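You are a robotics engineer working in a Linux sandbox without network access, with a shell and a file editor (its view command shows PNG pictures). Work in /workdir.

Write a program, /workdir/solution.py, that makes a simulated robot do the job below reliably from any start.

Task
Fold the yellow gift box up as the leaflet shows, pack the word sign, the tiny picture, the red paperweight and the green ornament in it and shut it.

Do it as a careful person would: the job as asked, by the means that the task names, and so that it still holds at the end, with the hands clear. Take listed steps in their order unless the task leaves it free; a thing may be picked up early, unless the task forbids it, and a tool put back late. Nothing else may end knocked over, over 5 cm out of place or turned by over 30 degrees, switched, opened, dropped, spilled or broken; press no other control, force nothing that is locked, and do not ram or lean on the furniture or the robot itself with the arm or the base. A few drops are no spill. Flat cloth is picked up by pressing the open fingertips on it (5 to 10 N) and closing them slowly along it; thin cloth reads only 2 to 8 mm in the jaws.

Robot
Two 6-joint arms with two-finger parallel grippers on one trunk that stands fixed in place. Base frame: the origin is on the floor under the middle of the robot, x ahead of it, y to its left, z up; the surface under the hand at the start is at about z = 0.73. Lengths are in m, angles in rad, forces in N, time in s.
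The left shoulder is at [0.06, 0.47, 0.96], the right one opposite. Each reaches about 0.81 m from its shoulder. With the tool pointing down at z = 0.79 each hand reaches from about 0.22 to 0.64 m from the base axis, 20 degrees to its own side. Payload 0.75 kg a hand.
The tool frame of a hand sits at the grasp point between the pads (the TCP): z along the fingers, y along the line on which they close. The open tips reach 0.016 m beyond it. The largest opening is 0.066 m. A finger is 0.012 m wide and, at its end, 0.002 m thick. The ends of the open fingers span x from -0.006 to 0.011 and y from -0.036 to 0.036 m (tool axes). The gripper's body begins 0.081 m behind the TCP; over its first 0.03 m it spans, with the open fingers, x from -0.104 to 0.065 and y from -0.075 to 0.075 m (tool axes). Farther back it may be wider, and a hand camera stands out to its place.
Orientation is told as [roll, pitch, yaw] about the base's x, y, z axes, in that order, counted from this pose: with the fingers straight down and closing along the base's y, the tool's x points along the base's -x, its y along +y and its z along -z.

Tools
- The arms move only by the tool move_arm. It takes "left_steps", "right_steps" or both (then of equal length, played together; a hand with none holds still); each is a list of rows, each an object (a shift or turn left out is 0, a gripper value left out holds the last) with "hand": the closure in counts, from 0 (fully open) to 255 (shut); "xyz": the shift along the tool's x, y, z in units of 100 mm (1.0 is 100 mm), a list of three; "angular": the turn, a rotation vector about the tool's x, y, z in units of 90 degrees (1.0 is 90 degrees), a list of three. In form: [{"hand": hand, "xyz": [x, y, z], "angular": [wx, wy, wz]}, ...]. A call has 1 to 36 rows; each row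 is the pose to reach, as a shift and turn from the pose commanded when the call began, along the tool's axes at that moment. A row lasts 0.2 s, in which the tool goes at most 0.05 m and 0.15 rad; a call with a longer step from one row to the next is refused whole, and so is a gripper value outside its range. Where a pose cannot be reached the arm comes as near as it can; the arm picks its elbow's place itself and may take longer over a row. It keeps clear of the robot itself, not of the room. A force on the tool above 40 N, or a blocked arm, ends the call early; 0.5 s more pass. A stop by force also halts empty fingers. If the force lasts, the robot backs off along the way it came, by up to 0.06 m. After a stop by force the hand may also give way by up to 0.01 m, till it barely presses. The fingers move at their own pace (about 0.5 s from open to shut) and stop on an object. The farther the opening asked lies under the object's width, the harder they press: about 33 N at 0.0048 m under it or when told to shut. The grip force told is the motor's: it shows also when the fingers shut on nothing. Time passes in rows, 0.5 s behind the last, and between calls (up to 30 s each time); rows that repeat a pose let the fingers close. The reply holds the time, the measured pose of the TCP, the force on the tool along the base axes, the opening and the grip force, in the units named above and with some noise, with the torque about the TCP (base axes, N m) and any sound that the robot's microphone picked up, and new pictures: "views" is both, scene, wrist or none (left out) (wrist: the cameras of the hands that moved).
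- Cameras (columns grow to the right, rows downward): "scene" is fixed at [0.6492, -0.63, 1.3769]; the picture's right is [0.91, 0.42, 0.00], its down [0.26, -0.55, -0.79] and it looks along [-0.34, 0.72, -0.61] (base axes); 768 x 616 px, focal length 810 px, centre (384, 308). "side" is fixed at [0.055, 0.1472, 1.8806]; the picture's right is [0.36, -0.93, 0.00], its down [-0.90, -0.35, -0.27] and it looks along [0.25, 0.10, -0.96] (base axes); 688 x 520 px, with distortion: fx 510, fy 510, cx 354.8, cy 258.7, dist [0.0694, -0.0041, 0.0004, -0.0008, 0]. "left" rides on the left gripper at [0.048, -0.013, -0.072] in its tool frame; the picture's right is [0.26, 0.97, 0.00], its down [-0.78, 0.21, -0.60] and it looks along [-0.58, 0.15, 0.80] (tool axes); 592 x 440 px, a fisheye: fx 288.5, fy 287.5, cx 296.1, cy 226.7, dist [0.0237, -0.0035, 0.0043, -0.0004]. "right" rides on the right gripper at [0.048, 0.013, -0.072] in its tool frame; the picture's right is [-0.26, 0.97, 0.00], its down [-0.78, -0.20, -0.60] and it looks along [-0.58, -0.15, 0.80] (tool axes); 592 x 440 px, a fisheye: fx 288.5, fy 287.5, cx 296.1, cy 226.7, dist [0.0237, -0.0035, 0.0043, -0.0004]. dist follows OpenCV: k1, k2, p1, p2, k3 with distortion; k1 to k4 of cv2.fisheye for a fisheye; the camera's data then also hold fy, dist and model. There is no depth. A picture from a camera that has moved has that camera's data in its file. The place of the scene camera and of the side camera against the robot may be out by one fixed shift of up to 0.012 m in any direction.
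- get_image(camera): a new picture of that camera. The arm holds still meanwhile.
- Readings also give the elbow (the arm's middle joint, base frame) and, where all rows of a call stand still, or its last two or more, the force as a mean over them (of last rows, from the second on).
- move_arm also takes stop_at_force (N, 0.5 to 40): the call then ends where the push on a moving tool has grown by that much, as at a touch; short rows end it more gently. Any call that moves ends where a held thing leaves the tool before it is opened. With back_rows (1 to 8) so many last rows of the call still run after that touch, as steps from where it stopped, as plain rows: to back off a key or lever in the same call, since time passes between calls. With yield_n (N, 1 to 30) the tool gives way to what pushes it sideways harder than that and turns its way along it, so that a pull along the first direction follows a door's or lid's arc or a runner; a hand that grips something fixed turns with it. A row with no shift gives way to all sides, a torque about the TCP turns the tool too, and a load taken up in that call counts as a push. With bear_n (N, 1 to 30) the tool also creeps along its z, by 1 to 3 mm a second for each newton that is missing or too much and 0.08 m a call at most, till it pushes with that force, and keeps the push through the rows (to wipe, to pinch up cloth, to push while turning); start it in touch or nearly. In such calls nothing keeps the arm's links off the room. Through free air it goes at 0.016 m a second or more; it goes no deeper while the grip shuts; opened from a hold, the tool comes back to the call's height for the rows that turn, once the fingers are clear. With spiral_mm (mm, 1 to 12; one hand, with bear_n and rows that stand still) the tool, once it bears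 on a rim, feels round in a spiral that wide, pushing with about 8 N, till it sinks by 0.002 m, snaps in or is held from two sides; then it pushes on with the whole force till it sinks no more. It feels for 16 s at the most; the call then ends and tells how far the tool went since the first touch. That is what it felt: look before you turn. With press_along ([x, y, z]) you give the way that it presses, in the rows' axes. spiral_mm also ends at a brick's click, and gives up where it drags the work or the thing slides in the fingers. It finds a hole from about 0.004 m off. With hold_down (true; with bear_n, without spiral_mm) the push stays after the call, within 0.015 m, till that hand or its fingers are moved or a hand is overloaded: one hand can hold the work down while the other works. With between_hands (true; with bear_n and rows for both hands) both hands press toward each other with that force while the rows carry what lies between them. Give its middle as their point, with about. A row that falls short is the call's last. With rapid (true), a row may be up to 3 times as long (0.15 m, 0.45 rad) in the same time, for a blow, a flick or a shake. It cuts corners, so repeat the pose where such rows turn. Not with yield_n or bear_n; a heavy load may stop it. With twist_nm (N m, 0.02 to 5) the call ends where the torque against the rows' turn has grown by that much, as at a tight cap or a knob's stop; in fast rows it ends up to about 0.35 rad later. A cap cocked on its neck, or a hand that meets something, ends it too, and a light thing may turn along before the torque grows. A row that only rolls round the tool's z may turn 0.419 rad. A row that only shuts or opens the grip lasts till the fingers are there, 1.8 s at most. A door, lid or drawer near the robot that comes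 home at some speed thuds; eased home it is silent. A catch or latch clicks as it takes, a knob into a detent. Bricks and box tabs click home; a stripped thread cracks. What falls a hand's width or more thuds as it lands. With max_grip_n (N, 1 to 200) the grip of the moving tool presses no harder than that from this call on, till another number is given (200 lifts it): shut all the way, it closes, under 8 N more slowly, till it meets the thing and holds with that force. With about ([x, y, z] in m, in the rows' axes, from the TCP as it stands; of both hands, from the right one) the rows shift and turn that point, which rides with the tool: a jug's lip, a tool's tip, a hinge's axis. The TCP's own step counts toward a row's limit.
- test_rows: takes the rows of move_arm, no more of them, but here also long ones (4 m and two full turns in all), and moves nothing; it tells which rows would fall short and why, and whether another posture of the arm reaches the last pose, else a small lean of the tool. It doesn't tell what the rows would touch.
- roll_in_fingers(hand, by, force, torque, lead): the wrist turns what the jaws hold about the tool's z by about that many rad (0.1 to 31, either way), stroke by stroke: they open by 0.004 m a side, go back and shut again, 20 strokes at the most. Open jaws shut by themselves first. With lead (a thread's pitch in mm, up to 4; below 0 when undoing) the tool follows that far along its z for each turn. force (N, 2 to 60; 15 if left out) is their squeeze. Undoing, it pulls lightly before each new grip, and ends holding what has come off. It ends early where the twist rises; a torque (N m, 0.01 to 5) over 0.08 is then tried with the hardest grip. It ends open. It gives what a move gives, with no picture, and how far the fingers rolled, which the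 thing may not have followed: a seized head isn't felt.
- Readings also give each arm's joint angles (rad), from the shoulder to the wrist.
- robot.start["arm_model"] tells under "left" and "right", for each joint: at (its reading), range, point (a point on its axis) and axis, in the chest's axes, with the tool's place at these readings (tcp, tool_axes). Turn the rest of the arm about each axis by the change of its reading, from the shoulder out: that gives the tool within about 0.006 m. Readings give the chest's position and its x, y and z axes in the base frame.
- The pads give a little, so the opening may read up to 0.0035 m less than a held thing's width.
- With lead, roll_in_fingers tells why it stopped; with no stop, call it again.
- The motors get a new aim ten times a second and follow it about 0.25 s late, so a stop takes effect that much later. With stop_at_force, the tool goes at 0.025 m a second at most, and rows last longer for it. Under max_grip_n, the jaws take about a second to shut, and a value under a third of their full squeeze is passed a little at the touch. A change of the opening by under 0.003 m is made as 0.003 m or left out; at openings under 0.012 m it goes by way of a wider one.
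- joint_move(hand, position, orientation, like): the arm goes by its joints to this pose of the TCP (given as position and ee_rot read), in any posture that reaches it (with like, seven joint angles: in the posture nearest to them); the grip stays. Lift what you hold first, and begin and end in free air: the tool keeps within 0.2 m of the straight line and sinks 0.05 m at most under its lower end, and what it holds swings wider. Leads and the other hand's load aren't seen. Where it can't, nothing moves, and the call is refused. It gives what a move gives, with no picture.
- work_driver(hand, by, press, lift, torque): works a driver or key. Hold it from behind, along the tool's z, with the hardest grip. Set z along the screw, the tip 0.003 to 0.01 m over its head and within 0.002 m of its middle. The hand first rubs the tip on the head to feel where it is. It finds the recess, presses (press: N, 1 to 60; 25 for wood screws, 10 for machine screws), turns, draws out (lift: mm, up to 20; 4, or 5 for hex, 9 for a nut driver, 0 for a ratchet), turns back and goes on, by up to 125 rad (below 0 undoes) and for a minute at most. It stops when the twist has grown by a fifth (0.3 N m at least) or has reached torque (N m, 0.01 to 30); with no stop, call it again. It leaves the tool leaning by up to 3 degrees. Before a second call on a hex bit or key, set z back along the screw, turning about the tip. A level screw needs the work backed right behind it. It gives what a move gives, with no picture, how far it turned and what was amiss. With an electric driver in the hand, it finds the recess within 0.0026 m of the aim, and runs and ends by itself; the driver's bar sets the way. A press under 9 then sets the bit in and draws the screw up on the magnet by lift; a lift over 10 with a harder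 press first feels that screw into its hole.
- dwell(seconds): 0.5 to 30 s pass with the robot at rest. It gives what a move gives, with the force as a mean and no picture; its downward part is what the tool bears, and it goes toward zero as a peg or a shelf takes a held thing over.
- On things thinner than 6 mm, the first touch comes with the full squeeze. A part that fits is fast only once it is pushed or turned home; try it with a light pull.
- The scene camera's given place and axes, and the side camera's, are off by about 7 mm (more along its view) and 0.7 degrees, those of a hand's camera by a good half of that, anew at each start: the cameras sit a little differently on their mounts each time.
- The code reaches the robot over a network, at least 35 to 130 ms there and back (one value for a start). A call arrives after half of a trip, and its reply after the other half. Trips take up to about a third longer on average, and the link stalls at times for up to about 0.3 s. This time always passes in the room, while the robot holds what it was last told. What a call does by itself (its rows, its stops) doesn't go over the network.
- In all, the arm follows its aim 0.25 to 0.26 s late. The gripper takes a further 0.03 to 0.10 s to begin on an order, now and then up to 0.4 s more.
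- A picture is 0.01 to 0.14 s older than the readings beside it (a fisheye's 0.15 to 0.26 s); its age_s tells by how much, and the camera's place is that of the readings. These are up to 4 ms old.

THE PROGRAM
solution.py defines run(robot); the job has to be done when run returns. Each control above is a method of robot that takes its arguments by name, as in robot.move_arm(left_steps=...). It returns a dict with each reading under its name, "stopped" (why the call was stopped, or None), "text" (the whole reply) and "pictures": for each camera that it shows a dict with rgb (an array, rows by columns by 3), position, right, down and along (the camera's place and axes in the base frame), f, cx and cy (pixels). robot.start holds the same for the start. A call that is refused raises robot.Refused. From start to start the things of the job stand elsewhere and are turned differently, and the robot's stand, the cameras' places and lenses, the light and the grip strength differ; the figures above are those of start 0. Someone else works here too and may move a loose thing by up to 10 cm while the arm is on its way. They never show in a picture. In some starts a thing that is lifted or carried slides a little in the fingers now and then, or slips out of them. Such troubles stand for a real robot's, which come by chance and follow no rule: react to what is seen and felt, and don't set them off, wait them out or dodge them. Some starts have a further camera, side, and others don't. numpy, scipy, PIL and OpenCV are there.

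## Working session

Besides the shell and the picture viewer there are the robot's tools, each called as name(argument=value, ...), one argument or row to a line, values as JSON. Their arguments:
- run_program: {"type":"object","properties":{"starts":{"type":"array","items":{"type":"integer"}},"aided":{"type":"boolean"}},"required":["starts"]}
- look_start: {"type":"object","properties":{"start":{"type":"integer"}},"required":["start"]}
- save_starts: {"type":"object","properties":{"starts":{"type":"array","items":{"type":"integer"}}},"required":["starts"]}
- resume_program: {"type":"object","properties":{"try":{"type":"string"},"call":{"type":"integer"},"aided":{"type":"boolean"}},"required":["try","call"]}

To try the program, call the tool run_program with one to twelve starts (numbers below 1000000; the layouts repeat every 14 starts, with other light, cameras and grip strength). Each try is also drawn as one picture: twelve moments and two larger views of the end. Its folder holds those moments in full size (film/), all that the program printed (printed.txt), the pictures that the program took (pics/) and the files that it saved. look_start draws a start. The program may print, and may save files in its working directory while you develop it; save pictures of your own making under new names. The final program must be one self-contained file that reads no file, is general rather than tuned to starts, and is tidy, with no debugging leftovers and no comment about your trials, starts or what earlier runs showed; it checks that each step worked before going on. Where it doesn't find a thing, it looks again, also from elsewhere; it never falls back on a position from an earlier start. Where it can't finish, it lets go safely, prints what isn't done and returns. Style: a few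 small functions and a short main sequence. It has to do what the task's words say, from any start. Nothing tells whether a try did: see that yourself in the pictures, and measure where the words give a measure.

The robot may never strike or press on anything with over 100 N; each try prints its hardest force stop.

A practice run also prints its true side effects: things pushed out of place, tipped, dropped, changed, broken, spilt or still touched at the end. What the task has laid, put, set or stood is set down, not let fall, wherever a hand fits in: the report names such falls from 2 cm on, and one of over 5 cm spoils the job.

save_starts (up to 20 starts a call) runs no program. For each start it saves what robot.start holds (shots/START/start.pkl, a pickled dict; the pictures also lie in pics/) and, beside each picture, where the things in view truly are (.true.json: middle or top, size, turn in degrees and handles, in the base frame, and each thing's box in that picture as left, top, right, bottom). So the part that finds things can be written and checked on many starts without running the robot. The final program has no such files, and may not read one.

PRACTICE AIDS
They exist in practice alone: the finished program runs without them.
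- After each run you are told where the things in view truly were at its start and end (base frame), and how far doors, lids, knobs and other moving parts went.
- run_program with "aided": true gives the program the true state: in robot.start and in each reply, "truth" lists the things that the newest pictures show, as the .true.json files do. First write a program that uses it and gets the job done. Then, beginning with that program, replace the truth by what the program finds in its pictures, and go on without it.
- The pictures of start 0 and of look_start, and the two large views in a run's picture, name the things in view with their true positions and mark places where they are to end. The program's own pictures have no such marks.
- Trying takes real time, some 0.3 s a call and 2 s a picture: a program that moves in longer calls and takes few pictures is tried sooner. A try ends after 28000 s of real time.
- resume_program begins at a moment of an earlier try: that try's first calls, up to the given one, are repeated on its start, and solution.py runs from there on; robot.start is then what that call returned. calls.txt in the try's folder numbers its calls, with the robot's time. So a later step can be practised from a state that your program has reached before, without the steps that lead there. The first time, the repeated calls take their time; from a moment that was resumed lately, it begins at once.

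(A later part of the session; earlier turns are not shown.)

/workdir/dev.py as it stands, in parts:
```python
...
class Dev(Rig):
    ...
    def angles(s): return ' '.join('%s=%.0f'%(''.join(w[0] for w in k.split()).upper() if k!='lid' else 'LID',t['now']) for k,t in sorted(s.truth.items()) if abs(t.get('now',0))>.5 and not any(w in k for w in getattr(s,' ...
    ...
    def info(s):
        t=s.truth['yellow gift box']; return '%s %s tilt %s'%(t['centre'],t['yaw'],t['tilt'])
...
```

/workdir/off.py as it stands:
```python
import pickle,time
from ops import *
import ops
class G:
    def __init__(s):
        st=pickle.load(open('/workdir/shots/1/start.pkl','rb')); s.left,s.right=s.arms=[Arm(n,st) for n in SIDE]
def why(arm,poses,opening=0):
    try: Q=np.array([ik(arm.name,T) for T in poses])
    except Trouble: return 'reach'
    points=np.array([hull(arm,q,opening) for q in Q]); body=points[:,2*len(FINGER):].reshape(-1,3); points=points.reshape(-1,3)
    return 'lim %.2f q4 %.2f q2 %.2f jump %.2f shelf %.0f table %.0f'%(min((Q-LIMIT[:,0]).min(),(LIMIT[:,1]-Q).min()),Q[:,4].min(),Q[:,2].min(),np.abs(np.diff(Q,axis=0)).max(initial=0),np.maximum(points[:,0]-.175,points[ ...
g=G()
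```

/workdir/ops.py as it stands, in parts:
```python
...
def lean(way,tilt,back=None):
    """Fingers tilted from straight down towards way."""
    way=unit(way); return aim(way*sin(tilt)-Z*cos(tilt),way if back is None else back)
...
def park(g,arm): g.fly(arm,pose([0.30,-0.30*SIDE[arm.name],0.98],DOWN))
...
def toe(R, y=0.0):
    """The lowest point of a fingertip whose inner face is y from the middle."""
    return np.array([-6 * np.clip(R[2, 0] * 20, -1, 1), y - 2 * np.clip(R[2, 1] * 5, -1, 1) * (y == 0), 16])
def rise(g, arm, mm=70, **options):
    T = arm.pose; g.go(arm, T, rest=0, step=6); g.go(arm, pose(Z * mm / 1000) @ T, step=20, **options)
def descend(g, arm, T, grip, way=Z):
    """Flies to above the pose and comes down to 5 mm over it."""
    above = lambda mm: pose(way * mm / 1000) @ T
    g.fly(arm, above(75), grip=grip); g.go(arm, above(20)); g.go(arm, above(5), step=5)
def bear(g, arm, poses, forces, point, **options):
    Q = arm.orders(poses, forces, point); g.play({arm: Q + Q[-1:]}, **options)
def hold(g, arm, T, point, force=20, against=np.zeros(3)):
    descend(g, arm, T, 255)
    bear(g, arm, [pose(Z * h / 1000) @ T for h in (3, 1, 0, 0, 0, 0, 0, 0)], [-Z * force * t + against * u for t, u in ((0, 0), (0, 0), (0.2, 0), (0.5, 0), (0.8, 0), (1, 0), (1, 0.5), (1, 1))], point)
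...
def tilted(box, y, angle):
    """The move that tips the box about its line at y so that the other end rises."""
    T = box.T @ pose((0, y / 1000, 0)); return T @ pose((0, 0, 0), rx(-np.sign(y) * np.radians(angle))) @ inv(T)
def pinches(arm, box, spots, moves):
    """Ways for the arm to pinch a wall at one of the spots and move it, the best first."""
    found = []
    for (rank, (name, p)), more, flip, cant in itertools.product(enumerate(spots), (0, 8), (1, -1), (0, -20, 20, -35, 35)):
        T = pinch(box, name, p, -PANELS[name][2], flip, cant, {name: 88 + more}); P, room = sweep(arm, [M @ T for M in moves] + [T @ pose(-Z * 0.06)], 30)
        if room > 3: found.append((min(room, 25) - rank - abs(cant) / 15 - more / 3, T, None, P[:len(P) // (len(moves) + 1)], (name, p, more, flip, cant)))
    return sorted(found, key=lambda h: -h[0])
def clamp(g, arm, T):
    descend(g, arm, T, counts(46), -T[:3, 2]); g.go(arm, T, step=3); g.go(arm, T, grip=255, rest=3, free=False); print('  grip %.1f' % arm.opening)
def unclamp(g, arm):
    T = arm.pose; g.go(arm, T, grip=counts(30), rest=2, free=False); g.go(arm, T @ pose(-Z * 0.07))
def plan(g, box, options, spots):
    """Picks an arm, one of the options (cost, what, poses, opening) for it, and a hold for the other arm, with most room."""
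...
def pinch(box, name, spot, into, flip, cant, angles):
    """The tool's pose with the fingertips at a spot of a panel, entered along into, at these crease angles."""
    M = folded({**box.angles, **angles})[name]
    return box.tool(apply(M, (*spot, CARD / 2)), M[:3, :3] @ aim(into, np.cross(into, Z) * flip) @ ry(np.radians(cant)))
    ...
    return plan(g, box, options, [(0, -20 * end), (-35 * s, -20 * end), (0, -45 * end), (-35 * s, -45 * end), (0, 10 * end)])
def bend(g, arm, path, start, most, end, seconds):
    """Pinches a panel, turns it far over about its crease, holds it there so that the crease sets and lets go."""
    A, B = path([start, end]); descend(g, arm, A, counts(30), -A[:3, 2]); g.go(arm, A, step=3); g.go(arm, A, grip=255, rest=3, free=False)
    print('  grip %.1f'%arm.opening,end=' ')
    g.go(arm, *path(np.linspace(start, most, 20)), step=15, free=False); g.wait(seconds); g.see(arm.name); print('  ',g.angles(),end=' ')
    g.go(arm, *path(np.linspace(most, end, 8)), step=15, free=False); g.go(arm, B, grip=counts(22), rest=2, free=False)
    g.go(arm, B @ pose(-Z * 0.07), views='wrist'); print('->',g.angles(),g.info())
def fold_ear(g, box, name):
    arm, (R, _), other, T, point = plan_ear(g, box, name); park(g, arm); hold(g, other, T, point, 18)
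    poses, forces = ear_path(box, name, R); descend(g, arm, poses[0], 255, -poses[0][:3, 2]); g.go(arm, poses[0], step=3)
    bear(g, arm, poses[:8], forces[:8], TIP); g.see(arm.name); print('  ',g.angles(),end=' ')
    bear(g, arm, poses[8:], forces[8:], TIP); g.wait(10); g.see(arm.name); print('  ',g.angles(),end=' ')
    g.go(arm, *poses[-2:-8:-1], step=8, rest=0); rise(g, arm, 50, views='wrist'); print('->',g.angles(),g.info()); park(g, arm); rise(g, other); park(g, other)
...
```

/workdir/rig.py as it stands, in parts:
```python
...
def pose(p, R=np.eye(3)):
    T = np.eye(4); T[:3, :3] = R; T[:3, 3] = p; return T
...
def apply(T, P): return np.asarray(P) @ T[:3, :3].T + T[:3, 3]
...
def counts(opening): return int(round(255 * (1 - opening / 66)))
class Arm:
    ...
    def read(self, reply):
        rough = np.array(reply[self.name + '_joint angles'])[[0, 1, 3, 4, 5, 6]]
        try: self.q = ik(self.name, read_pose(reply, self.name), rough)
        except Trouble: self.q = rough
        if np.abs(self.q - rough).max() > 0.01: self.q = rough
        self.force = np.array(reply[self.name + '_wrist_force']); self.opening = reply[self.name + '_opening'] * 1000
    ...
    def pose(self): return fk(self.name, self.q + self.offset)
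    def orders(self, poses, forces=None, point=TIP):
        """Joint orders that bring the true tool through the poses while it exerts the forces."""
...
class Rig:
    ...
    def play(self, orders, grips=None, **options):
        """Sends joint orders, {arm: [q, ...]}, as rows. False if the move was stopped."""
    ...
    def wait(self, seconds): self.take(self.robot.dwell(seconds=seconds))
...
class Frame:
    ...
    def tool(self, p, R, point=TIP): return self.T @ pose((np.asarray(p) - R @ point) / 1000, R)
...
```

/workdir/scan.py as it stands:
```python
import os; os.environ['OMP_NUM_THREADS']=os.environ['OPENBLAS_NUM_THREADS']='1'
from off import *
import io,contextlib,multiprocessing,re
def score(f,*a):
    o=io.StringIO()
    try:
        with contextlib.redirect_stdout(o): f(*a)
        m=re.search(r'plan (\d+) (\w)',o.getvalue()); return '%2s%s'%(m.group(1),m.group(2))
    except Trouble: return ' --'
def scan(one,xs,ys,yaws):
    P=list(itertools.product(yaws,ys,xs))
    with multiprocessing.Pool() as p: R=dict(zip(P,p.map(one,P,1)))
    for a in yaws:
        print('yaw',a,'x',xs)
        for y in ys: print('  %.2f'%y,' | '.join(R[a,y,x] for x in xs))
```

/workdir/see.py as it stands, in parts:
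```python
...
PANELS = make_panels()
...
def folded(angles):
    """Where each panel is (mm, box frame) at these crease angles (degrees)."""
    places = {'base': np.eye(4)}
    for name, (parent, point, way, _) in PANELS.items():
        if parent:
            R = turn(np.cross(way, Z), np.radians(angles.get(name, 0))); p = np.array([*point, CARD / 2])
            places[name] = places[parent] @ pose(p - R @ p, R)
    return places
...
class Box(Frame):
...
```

resume_program(
  try="runs/044_start1",
  call=281,
  aided=true,
)

```text
start 1: the program ran to its end; ended at 793 s after 24 calls; force stops 0; side effects: gift box left side is still touched; picture: runs/047_start1/film.png
truly, at the start (base frame, m): yellow gift box middle [0.292, 0.093, 0.731], turned -47.0 degrees; word sign middle [0.559, -0.056, 0.75], turned -60.0 degrees; yellow gift box inside top [0.293, 0.094, 0.733], turned -47.0 degrees; tiny picture middle [0.596, -0.151, 0.748], turned -74.0 degrees; red paperweight middle [0.466, -0.092, 0.751], turned -52.0 degrees; green ornament middle [0.504, -0.179, 0.75], turned -86.0 degrees; yellow gift box back wall middle [0.358, 0.154, 0.731], turned to -0.0 degrees (shut 90.0, open 0.0); yellow gift box right back ear middle [0.429, 0.076, 0.731], turned to 0.0 degrees (shut 90.0, open 0.0); yellow gift box right side middle [0.363, 0.015, 0.731], turned to 0.0 degrees (shut 90.0, open 0.0); yellow gift box left back ear middle [0.287, 0.231, 0.731], turned to 0.0 degrees (shut 90.0, open 0.0); yellow gift box lid middle [0.421, 0.211, 0.731], turned to -0.0 degrees (shut 90.0, open 0.0); yellow gift box left side middle [0.221, 0.17, 0.731], turned to 0.0 degrees (shut 90.0, open 0.0); yellow gift box right front ear middle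 [0.296, -0.046, 0.731], turned to 0.0 degrees (shut 90.0, open 0.0); yellow gift box front wall middle [0.225, 0.032, 0.731], turned to -0.0 degrees (shut 90.0, open 0.0); yellow gift box right lid wing middle [0.488, 0.143, 0.731], turned to 0.0 degrees (shut 90.0, open 0.0); yellow gift box left lid wing middle [0.358, 0.283, 0.731], turned to 0.0 degrees (shut 90.0, open 0.0)
truly, at the end (base frame, m): yellow gift box middle [0.349, 0.072, 0.732], turned -27.0 degrees; word sign middle [0.559, -0.056, 0.75], turned -60.0 degrees; yellow gift box inside top [0.35, 0.073, 0.734], turned -27.0 degrees; tiny picture middle [0.596, -0.151, 0.748], turned -74.0 degrees; red paperweight middle [0.466, -0.092, 0.751], turned -52.0 degrees; green ornament middle [0.504, -0.179, 0.75], turned -86.0 degrees; yellow gift box left side middle [0.272, 0.111, 0.751], turned to 88.3 degrees (shut 90.0, open 0.0); yellow gift box left back ear middle [0.324, 0.166, 0.752], turned to 75.4 degrees (shut 90.0, open 0.0); yellow gift box wall top middle [0.318, 0.012, 0.772], turned to 79.0 degrees (shut 90.0, open 0.0); yellow gift box inner wall middle [0.32, 0.015, 0.754], turned to 99.8 degrees (shut 90.0, open 0.0); yellow gift box front wall middle [0.316, 0.009, 0.752], turned to 89.3 degrees (shut 90.0, open 0.0); yellow gift box back wall middle [0.39, 0.152, 0.732], turned to 0.1 degrees (shut 90.0, open 0.0); yellow gift box right side middle [0.425, 0.033, 0.753], turned to 90.2 degrees (shut 90.0, open 0.0); yellow gift box left lid wing middle [0.345, 0.273, 0.732], turned to 0.4 degrees (shut 90.0, open 0.0); yellow gift box right back ear middle [0.437, 0.105, 0.752], turned to 84.2 degrees (shut 90.0, open 0.0); yellow gift box lid middle [0.429, 0.228, 0.733], turned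 to 0.1 degrees (shut 90.0, open 0.0)
truly, parts that move: yellow gift box back wall turns from 90 (shut) to 0 (open) degrees: -0 at the start, -0.3 to 0.9 on the way, 0.1 at the end; yellow gift box right back ear turns from 90 (shut) to 0 (open) degrees: 0 at the start, 0 to 84.3 on the way, 84.2 at the end; yellow gift box right side turns from 90 (shut) to 0 (open) degrees: 0 at the start, 0 to 90.2 on the way, 90.2 at the end; yellow gift box left back ear turns from 90 (shut) to 0 (open) degrees: 0 at the start, 0 to 75.5 on the way, 75.4 at the end; yellow gift box lid turns from 90 (shut) to 0 (open) degrees: -0 at the start, -0.1 to 0.1 on the way, 0.1 at the end; yellow gift box left side turns from 90 (shut) to 0 (open) degrees: 0 at the start, 0 to 89.9 on the way, 88.3 at the end; yellow gift box right front ear turns from 90 (shut) to 0 (open) degrees: 0 at the start, 0 to 0 on the way, 0 at the end; yellow gift box front wall turns from 90 (shut) to 0 (open) degrees: -0 at the start, -0 to 90.6 on the way, 89.3 at the end
restored 288 770.4 770.4 None
  plan 8 right (-30, -1, 0, 20) hold (('side', -1), (-104, 20), 0, 1, -35)
open 35.7 FW=86 IW=52 WT=81 [-34. -58.  23.] [0.355, 0.072, 0.731] -26.0 tilt 0
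   !! hands within 12 mm at 774s
deep 36.0 FW=87 IW=64 WT=84 [-33. -58.  10.] [0.355, 0.072, 0.732] -26.0 tilt 0
shut 8.4 FW=90 IW=110 WT=70 [-32. -63.   9.] [0.355, 0.075, 0.732] -25.0 tilt 0
tilt 12 11.9 FW=90 IW=109 WT=68 [-35. -66.   9.] [0.351, 0.072, 0.732] -26.0 tilt 0
   >> 781s heard: click, click
tilt -2 8.4 BW=1 FW=91 IW=100 WT=81 [-35. -67.  10.] [0.352, 0.072, 0.734] -26.0 tilt 1
tilt 12 11.9 FW=89 IW=100 WT=79 [-36. -67.   8.] [0.35, 0.071, 0.732] -26.0 tilt 0
tilt -2 8.4 BW=1 FW=91 IW=101 WT=80 [-35. -66.  10.] [0.351, 0.073, 0.734] -25.0 tilt 2
tilt 12 11.6 FW=89 IW=100 WT=78 [-37. -67.   7.] [0.349, 0.071, 0.732] -26.0 tilt 0
tilt 0 8.4 BW=1 FW=90 IW=101 WT=79 [-36. -66.  10.] [0.351, 0.073, 0.734] -26.0 tilt 2
open 36.2 FW=89 IW=100 WT=79 [-32. -69.  11.] [0.349, 0.072, 0.732] -27.0 tilt 1
off 36.2 FW=89 IW=100 WT=79 [-32. -70.  73.] [0.349, 0.072, 0.732] -27.0 tilt 1
```

```bash
cd /workdir
tail -2 runs/047_start1/calls.txt | cut -c1-50
python3 - <<'E'
s=open('ops.py').read()
s=s.replace('''        T = pinch(box, name, p, -PANELS[name][2], flip, cant, {name: 88 + more}); P''','''        T = pinch(box, name, p, -PANELS[name][2], flip, cant, {name: 88 + more})
        if name == 'front': T = pose(box.way(Y * 0.0035)) @ pinch(box, name, p, Y, flip, cant, {name: 90 - more})
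        P''')
a=s.index('def bend'); b=s.index('def fold_ear')
s=s[:a]+s[b:]
s+='''
def front_holds(box, moves): return lambda arm: pinches(arm, box, [('front', (x, -92)) for x in (30, 0, 55)], moves)
def plan_lid(g, box):
    options = []
    for swing, tilt, spin in itertools.product((-30, -50, -70), (45, 35), (0, 180)):
        R = lean(rz(np.radians(swing)) @ X, tilt) @ rz(np.radians(spin)); arc = [(-125, 135, 2), (-98, 135, 2)] + [(-98 + a / 12, 135 - a / 10, a) for a in range(9, 109, 9)]
        poses = [box.tool((x, 70.6 + r * cos(a), r * sin(a)), R, toe(R)) for x, r, a in arc]
        options.append((abs(swing + 30) / 10 + (45 - tilt) / 3 + spin / 90, (poses, (swing, tilt, spin)), poses[::3] + poses[-1:], 0))
    return plan(g, box, options, front_holds(box, [np.eye(4), tilted(box, -72, 15)]))
def raise_lid(g, box):
    arm, (poses, _), other, T, _ = plan_lid(g, box); park(g, arm); clamp(g, other, T)
    g.go(other, tilted(box, -72, 17) @ T, step=5, free=False)
    descend(g, arm, poses[0], 255, -poses[0][:3, 2]); g.go(arm, *poses[:2], step=5, free=False, views='wrist'); print(g.angles(),g.info())
    g.go(other, T, step=5, free=False); bear(g, other, [T] * 3, [-Z * f for f in (4, 8, 12)], TIP)
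    g.go(arm, *poses[2:], free=False); g.wait(10); g.see(arm.name); print(g.angles(),g.info())
    g.go(arm, *poses[-2:-7:-1], rest=0); g.go(arm, poses[-6] @ pose(-Z * 0.08), views='wrist'); print('->',g.angles(),g.info()); park(g, arm); unclamp(g, other); park(g, other)
def plan_flap_turn(g, box, name):
    _, crease, way, _ = PANELS[name]; options = []; s = way[0]
    for cant, flip, turn_flip, lower in itertools.product((25, 35) if s else (0, 20, -20, 35), (1, -1), (1, -1), (0, 15, -15)):
        spot, into = ((103 * s, 208), (-s * sin(cant), -cos(cant), 0)) if s else ((0, 255), (sin(cant), -cos(cant), 0))
        if turn_flip < 0: continue
        turns = [pinch(box, name, spot, into, flip, 0, {name: a, 'back': box.angles['back'] - lower * min(a, 60) / 60}) for a in np.r_[0:121:10]]
        options.append((abs(cant) / 10 + abs(lower) / 5, (turns, (cant, flip, lower)), [turns[0] @ pose(-Z * 0.06)] + turns[::3], 20))
    return plan(g, box, options, front_holds(box, [np.eye(4)]))
def turn_flap(g, box, name):
    arm, (turns, _), other, T, _ = plan_flap_turn(g, box, name); park(g, arm); clamp(g, other, T); bear(g, other, [T] * 3, [-Z * f for f in (4, 8, 12)], TIP)
    clamp(g, arm, turns[0]); g.go(arm, *turns[1:], free=False); g.wait(10); g.see(arm.name); print(g.angles(),g.info())
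    g.go(arm, *turns[-2:6:-1], free=False); unclamp(g, arm); g.see(arm.name); print('->',g.angles(),g.info()); park(g, arm); unclamp(g, other); park(g, other)
def plan_iron(g, box, name):
    _, crease, way, _ = PANELS[name]; options = []; s = way[0]; M = folded(box.angles)['lid']
    for cant, flip in itertools.product((0, 15, -15, 30), (1, -1)):
        into = np.array([sin(cant), -cos(cant), 0]); R = M[:3, :3] @ aim(into, np.cross(into, Z) * flip)
        steps = [(d, 23) for d in np.linspace(34, -25, 9)] + [(-26, 18), (-26, 13)] if s else [(d, 23) for d in np.linspace(25, -38, 9)] + [(-38, 17), (-38, 11)]
        poses = [box.tool(apply(M, (*(np.add(crease, way[:2] * d) + (0, 205 * abs(s))), o / 2 + 2)), R) for d, o in steps]
        options.append((abs(cant) / 5, (poses, steps, (cant, flip)), [poses[0] @ pose(-Z * 0.07)] + poses[::5], 23))
    return plan(g, box, options, [(0, 45), (30, 45), (0, 20), (30, 20)])
def iron(g, box, name):
    arm, (poses, steps, _), other, T, point = plan_iron(g, box, name); park(g, arm); hold(g, other, T, point, 20); way = box.way(folded(box.angles)['lid'][:3, :3] @ PANELS[name][2])
    descend(g, arm, poses[0], counts(23), -poses[0][:3, 2]); g.go(arm, poses[0], step=3)
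    Q = arm.orders(poses, [-way * f for f in (0, 0, 1, 2, 4, 4, 4, 3, 2, 1, 0)]); g.play({arm: Q[:9] + Q[8:9]}, views='wrist'); print(g.angles(),g.info(),arm.opening)
    arm.grip = counts(steps[-1][1]); g.play({arm: Q[9:] + Q[-1:] * 2}); g.wait(10); g.see(arm.name); print(g.angles(),g.info(),arm.opening)
    g.go(arm, poses[8] @ pose(-Z * 0.0), grip=counts(34), free=False, rest=2); g.go(arm, poses[8] @ pose(-Z * 0.09), views='wrist'); print('->',g.angles(),g.info()); park(g, arm); rise(g, other); park(g, other)
'''
open('ops.py','w').write(s)
E
cat > t1.py <<'E'
from scan import *
def one(p):
    a,y,x=p; A={('side',-1):89,('side',1):89,'front':90,'top':90,'inner':90}; A.update({(n,s):85 for n in ('front ear','back ear') for s in (-1,1)})
    box=Box(x,y,np.radians(a),A); r=score(plan_lid,g,box); box.angles.update(back=50,lid=15); F=[('wing',-1),('wing',1),'tuck']
    return r+' '+''.join(score(plan_flap_turn,g,box,n) for n in F)+' '+''.join(score(plan_iron,g,box,n) for n in F)
scan(one,[.32,.35,.38],[.04,.08],[-5,-25,-45,-65])
E
time python3 t1.py
```

```text
304 792.5 s move_arm
305 792.6 s get_image
yaw -5 x [0.32, 0.35, 0.38]
  0.04  -- 21l27l 5l 28l28l28l |  -- 22l27l14l 28l28l27l |  -- 22l --24l 28l28l27l
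  0.08  -- 19l27l 1l 28l28l28l |  -- 16l27l11l 26l26l25l |  -- 11l18l 5l 26l26l25l
yaw -25 x [0.32, 0.35, 0.38]
  0.04 24l 24l --22l 28l28l28l | 24l 24l --22l 28l28l28l | 26l 24l --22l 28l26l28l
  0.08 24l 24l --22l 28l28l28l | 24l 24l --22l 26l26l25l | 26l 24l --22l 25l25l25l
yaw -45 x [0.32, 0.35, 0.38]
  0.04 29l 27l --22l 28l26l28l | 29l 27l --22l 28l26l28l | 29l 27l --22l 28l23l26l
  0.08 29l 27l --22l 28l26l28l | 29l 27l --22l 26l26l25l | 29l 27l --22l 26l23l25l
yaw -65 x [0.32, 0.35, 0.38]
  0.04 25l 27l --22l 28l23l26l | 28l 27l --22l 28l14l23l | 29l 27l --17l 28l --23l
  0.08 25l 27l --22l 28l23l26l | 28l 27l --22l 27l23l26l | 29l 27l --22l 26l 5l23l
real	0m19.900s
user	0m38.058s
sys	0m0.239s
```

```bash
cd /workdir && ls && wc -l *.py
```

```text
__pycache__
agg.py
an1.py
an2.py
an3.py
an4.py
an5.py
an6.py
an7.py
an8.py
an9.py
cal5.pkl
calls.py
core.py
dev.py
dry.py
fit0.py
fit1.py
fit2.py
geo.py
lay.py
lib.py
mont.py
off.py
ops.py
pics
plot.py
rig.py
runs
scan.py
see.py
shots
solution.py
start0
t1.py
   19 agg.py
   22 an1.py
    7 an2.py
   21 an3.py
   16 an4.py
   11 an5.py
   11 an6.py
   11 an7.py
   27 an8.py
   16 an9.py
    6 calls.py
  140 core.py
   72 dev.py
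    3 dry.py
   46 fit0.py
   41 fit1.py
   26 fit2.py
   28 geo.py
   21 lay.py
   75 lib.py
   14 mont.py
   12 off.py
  264 ops.py
   13 plot.py
  178 rig.py
   15 scan.py
  137 see.py
   15 solution.py
    6 t1.py
 1273 total
```

```bash
cd /workdir && cat rig.py
```

```text
import re, numpy as np, cv2
from scipy.spatial.transform import Rotation
from scipy.optimize import least_squares
from scipy.ndimage import map_coordinates, gaussian_filter
from numpy.linalg import inv, norm
np.set_printoptions(precision=3,suppress=True,linewidth=200)
TABLE = 0.73
DOWN = np.diag([-1.0, 1, -1])
SIDE = {'left': -1, 'right': 1}
TIP = np.array([0, 0, 16.0])
STIFFNESS = np.array([70, 280, 330, 32, 130, 30.0])
SAG = np.array([[0, 22, -13, 0, 8, 0], [0, -60, 35, 0, -20, 0]]) / 1000
DEADBAND = np.array([[1.4, 3.5, 7.5, 3.7, 3.2, 1.5], [0, 23, 0, 0, 0, 0]]) / 1000
LIMIT = np.array([[-3.1, 3.1], [-1.8, 1.25], [-0.15, 3.1], [-3.1, 3.1], [-1.85, 2.2], [-3.1, 3.1]])
class Trouble(Exception):
    pass
def sin(a): return np.sin(np.radians(a))
def cos(a): return np.cos(np.radians(a))
def turn(axis, angle): return Rotation.from_rotvec(np.asarray(axis, float) * angle).as_matrix()
def rx(a): c,s=np.cos(a),np.sin(a); return np.array([[1,0,0],[0,c,-s],[0,s,c]])
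def ry(a): c,s=np.cos(a),np.sin(a); return np.array([[c,0,s],[0,1,0],[-s,0,c]])
def rz(a): c,s=np.cos(a),np.sin(a); return np.array([[c,-s,0],[s,c,0],[0,0,1]])
def pose(p, R=np.eye(3)):
    T = np.eye(4); T[:3, :3] = R; T[:3, 3] = p; return T
def twist(x): return pose(x[:3], turn(x[3:], 1))
def unit(v): return np.asarray(v, float) / norm(v)
def wrap(a): return (a + np.pi) % (2 * np.pi) - np.pi
def rotvec(R): return Rotation.from_matrix(R).as_rotvec()
def apply(T, P): return np.asarray(P) @ T[:3, :3].T + T[:3, 3]
def aim(z, back):
    """Tool axes with the fingers along z and the big camera block towards back."""
    z = unit(z); x = -unit(np.asarray(back) - np.dot(back, z) * z)
    return np.array([x, np.cross(z, x), z]).T
def blend(A, B, t):
    return pose(A[:3, 3] * (1 - t) + B[:3, 3] * t, A[:3, :3] @ turn(rotvec(A[:3, :3].T @ B[:3, :3]), t))
def gap(A, B): return norm(A[:3, 3] - B[:3, 3]), norm(rotvec(A[:3, :3].T @ B[:3, :3]))
def shoulder(name): return np.array([0.06, -0.47 * SIDE[name], 0.96])
def chain(name, q):
    s=SIDE[name]; p=shoulder(name); R=rz(s*q[0]); P=[p,p]; A=[s*R[:,2],R[:,1]]
    R=R@ry(q[1]); p=p+R@[0.06,0,0.3]; P.append(p); A.append(R[:,1])
    R=R@ry(q[2]); p=p+R@[0,0,0.3]; P.append(p); A.append(s*R[:,2])
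    R=R@rz(s*q[3]); P.append(p); A.append(R[:,1])
    R=R@ry(q[4]); P.append(p); A.append(s*R[:,2])
    return pose(p+R@[0,0,0.2],R@rz(s*q[5])),np.array(P),np.array(A)
def fk(name, q): return chain(name, q)[0]
def ik(name, T, near=None):
    s=SIDE[name]; w=T[:3,3]-0.2*T[:3,2]-shoulder(name); a=np.arctan2(w[1],w[0]); r=np.hypot(*w[:2]); d=norm(w)
    L=np.hypot(.06,.3); o=np.arctan2(.06,.3)
    if d>L+.299: raise Trouble('out of reach of the %s arm: %s'%(name,T[:3,3]))
    q2=np.arctan2(r,w[2])-np.arccos((L*L+d*d-.09)/(2*L*d))-o
    q4=np.pi-np.arccos((L*L+.09-d*d)/(2*L*.3))+o
    M=(rz(a)@ry(q2+q4)).T@T[:3,:3]
    b=np.arccos(np.clip(M[2,2],-1,1)); u=np.arctan2(M[1,2],M[0,2]); v=np.arctan2(M[2,1],-M[2,0])
    c=[np.array([s*a,q2,q4,s*u,b,s*v]),np.array([s*a,q2,q4,s*wrap(u+np.pi),-b,s*wrap(v+np.pi)])]
    return c[0] if near is None else min(c,key=lambda q:np.abs(wrap(q-near)).sum())
def read_pose(reply, name):
    return pose(reply[name+'_position'],Rotation.from_euler('xyz',reply[name+'_ee_rot']).as_matrix()@DOWN)
def counts(opening): return int(round(255 * (1 - opening / 66)))
class Arm:
    def __init__(self, name, reply):
        self.name = name
        self.offset = np.zeros(6); self.mount = np.zeros(6)
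        self.command = read_pose(reply, name)
        self.bias = np.zeros(6); self.way = np.zeros(6); self.load = np.zeros(6); self.grip = 0; self.unsure = False
        self.read(reply); self.goal = self.q; self.sag = np.zeros(6)
    def read(self, reply):
        rough = np.array(reply[self.name + '_joint angles'])[[0, 1, 3, 4, 5, 6]]
        try: self.q = ik(self.name, read_pose(reply, self.name), rough)
        except Trouble: self.q = rough
        if np.abs(self.q - rough).max() > 0.01: self.q = rough
        self.force = np.array(reply[self.name + '_wrist_force']); self.opening = reply[self.name + '_opening'] * 1000
    @property
    def pose(self): return fk(self.name, self.q + self.offset)
    def orders(self, poses, forces=None, point=TIP):
        """Joint orders that bring the true tool through the poses while it exerts the forces."""
        q = self.q if forces is None else self.goal; start = self.load; out = []
        for i, T in enumerate(poses):
            before = q
            q = ik(self.name, T, q + self.offset) - self.offset
            _, P, A = chain(self.name, q)
            if forces is None: self.load = start * max(0, 1 - (i + 1) / min(3, len(poses)))
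            else: self.load = np.cross(A, apply(T, np.asarray(point) / 1000) - P) @ forces[i] / STIFFNESS
            self.way = np.clip(self.way + (q - before) / 0.0012, -1, 1)
            reach = np.array([1, np.hypot(*(P[4] - P[0])[:2])]); self.sag = reach @ SAG + self.bias
            out.append(q + self.load + self.sag + self.way * (reach @ DEADBAND))
        self.goal = q
        return out
def between(A, poses, step):
    """The poses with points added, at most step (mm) apart."""
    out = []
    for B in poses:
        d, a = gap(A, B); n = max(1, int(np.ceil(max(d * 1000 / step, a / min(0.1, step * 0.008)) - 1e-6)))
        out += [blend(A, B, (i + 1) / n) for i in range(n)]; A = B
    return out
class Rig:
    def __init__(self, robot):
        self.robot = robot; self.reply = robot.start
        self.left, self.right = self.arms = [Arm(name, robot.start) for name in SIDE]
    def take(self, reply):
        self.reply = reply
        for arm in self.arms:
            arm.read(reply)
            if reply['stopped'] and 'measured one' in reply['stopped']:
                arm.command = read_pose(reply, arm.name); arm.load = np.zeros(6)
        return reply
    def play(self, orders, grips=None, **options):
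        """Sends joint orders, {arm: [q, ...]}, as rows. False if the move was stopped."""
        last = {arm: arm.command for arm in orders}; rows = []; hands = []
        for i in range(max(map(len, orders.values()))):
            new = {arm: fk(arm.name, Q[min(i, len(Q) - 1)]) for arm, Q in orders.items()}
            n = int(max(max(np.divide(gap(last[arm], new[arm]), (0.048, 0.145))) for arm in orders)) + 1
            rows += [{arm: blend(last[arm], new[arm], (k + 1) / n) for arm in orders} for k in range(n)]; last = new
            hands += [grips and grips[min(i, len(grips) - 1)]] * n
        while rows:
            steps = {}; done = min(36, len(rows))
            for arm in orders:
                shifts = [inv(arm.command) @ row[arm] for row in rows[:done]]
                steps[arm.name + '_steps'] = [dict(hand=arm.grip if hand is None or arm is not next(iter(orders)) else hand, xyz=(S[:3, 3] * 10).tolist(), angular=(rotvec(S[:3, :3]) / (np.pi / 2)).tolist()) for S, hand in zip(shifts, hands)]
            reply = self.robot.move_arm(**steps, **options)
            for arm in orders: arm.command = rows[done - 1][arm]
            if self.take(reply)['stopped']:
                if 'left the tool' not in reply['stopped']: raise Trouble('the arm was stopped by force')
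                done = int(re.search(r'row (\d+)', reply['stopped']).group(1)) - 1; self.lost = True
                rows[done:done] = [{arm: blend(arm.command, rows[done][arm], t) for arm in orders} for t in (0.33, 0.67)]; hands[done:done] = hands[done:done + 1] * 2
            if 'out of reach' in reply['text']:
                for arm in orders: arm.command = fk(arm.name, arm.q + arm.sag); arm.load = np.zeros(6); arm.unsure = True
                raise Trouble('the arm fell short')
            rows, hands = rows[done:], hands[done:]
    def go(self, arm, *poses, step=15, grip=None, rest=1, free=True, **options):
        path = between(arm.pose, poses, step)
        if step > 6:
            A, B = ([arm.pose] + path)[-2:]; path[-1:] = [blend(A, B, t) for t in (0.6, 0.9, 1)]
        if grip is not None: arm.grip = grip
        start = arm.q; Q = arm.orders(path)
        self.play({arm: Q + Q[-1:] * rest}, **options)
        miss = arm.goal - arm.q
        if free and rest and np.abs(miss).max() < 0.03: arm.bias = arm.bias + miss * np.where(np.abs(arm.q - start) > 0.004, 0.45, 0.15)
    def fly(self, arm, T, **options):
        if arm.unsure:
            C = arm.command; arm.unsure = False
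            self.take(self.robot.joint_move(hand=arm.name, position=C[:3, 3].tolist(), orientation=Rotation.from_matrix(C[:3, :3] @ DOWN).as_euler('xyz').tolist(), like=np.insert(arm.q, 2, 0).tolist()))
        a, b = arm.q + arm.offset, ik(arm.name, T)
        n = int(max(np.abs(b - a).max() / 0.09, gap(arm.pose, T)[0] / 0.035)) + 1
        return self.go(arm, *[fk(arm.name, a + (b - a) * (i + 1) / n) for i in range(n)], step=45, **options)
    def push(self, arm, force, point=TIP):
        """Builds up a force where the tool stands."""
        Q = arm.orders([arm.pose] * 3, [np.asarray(force) * t for t in (0.34, 0.67, 1)], point)
        return self.play({arm: Q + Q[-1:]})
    def wait(self, seconds): self.take(self.robot.dwell(seconds=seconds))
    def picture(self, camera): return self.robot.get_image(camera=camera)['pictures'][camera]
class Frame:
    """A frame on the table; points in it are in mm."""
    def __init__(self, x, y, yaw): self.x, self.y, self.yaw = x, y, yaw; self.T = pose([x, y, TABLE], rz(yaw))
    def point(self, p): return apply(self.T, np.asarray(p) / 1000)
    def way(self, v): return self.T[:3, :3] @ v
    def tool(self, p, R, point=TIP): return self.T @ pose((np.asarray(p) - R @ point) / 1000, R)
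    def place(self, arm, point=TIP): return apply(inv(self.T) @ arm.pose, np.asarray(point) / 1000) * 1000
def block(x, y, z, step=12):
    axes = [np.linspace(a, b, int((b - a) / step) + 2) for a, b in (x, y, z)]
    P = np.stack(np.meshgrid(*axes), -1).reshape(-1, 3)
    return P[((P == P.min(0)) | (P == P.max(0))).any(1)]
PALM = np.vstack([block((-22, 18), (-77, 77), (-100, -75)), block((-40, 22), (-32, 32), (-230, -100), 16),
                  block((-120, -40), (-23, 23), (-140, -96), 16), block((18, 65), (-22, 22), (-95, -70), 16)])
FINGER = np.array([(x * (6 + 21 * t), y, 16 - 64 * u) for u in np.arange(0, 1.45, 0.12) for t in [min(u, 1)] for x in (-1, 0, 1) for y in (4 * t, 2 + 26 * t)])
RING = np.array([(cos(a), sin(a)) for a in range(0, 360, 45)]) * 0.03
def hull(arm, q, opening=0):
    """Points on the hand and forearm at the true joint angles q."""
    T, P, A = chain(arm.name, q); finger = FINGER + (0, opening / 2, 0)
    forearm = np.linspace(P[2], P[3], 14)[:, None] + RING @ [A[2], np.cross(A[2], A[3])]
    return np.vstack([apply(T, np.vstack([finger, finger * (1, -1, 1), PALM]) / 1000), forearm.reshape(-1, 3)])
def sweep(arm, poses, opening=0):
    """The points that the arm covers at the poses, and the room (mm) left to its limits, the table and the robot's shelf."""
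    try: Q = np.array([ik(arm.name, T) for T in poses])
    except Trouble: return None, -np.inf
    points = np.array([hull(arm, q, opening) for q in Q]); body = points[:, 2 * len(FINGER):].reshape(-1, 3)
    joints = min((Q - LIMIT[:, 0]).min(), (LIMIT[:, 1] - Q).min(), Q[:, 4].min() - 0.03, Q[:, 2].min() - 0.45, 1.5 - np.abs(np.diff(Q, axis=0)).max(initial=0))
    points = points.reshape(-1, 3); shelf = np.maximum(points[:, 0] - 0.175, points[:, 2] - 0.85).min()
    return points, min(joints * 150, shelf * 1000, (body[:, 2].min() - TABLE) * 1000)
```

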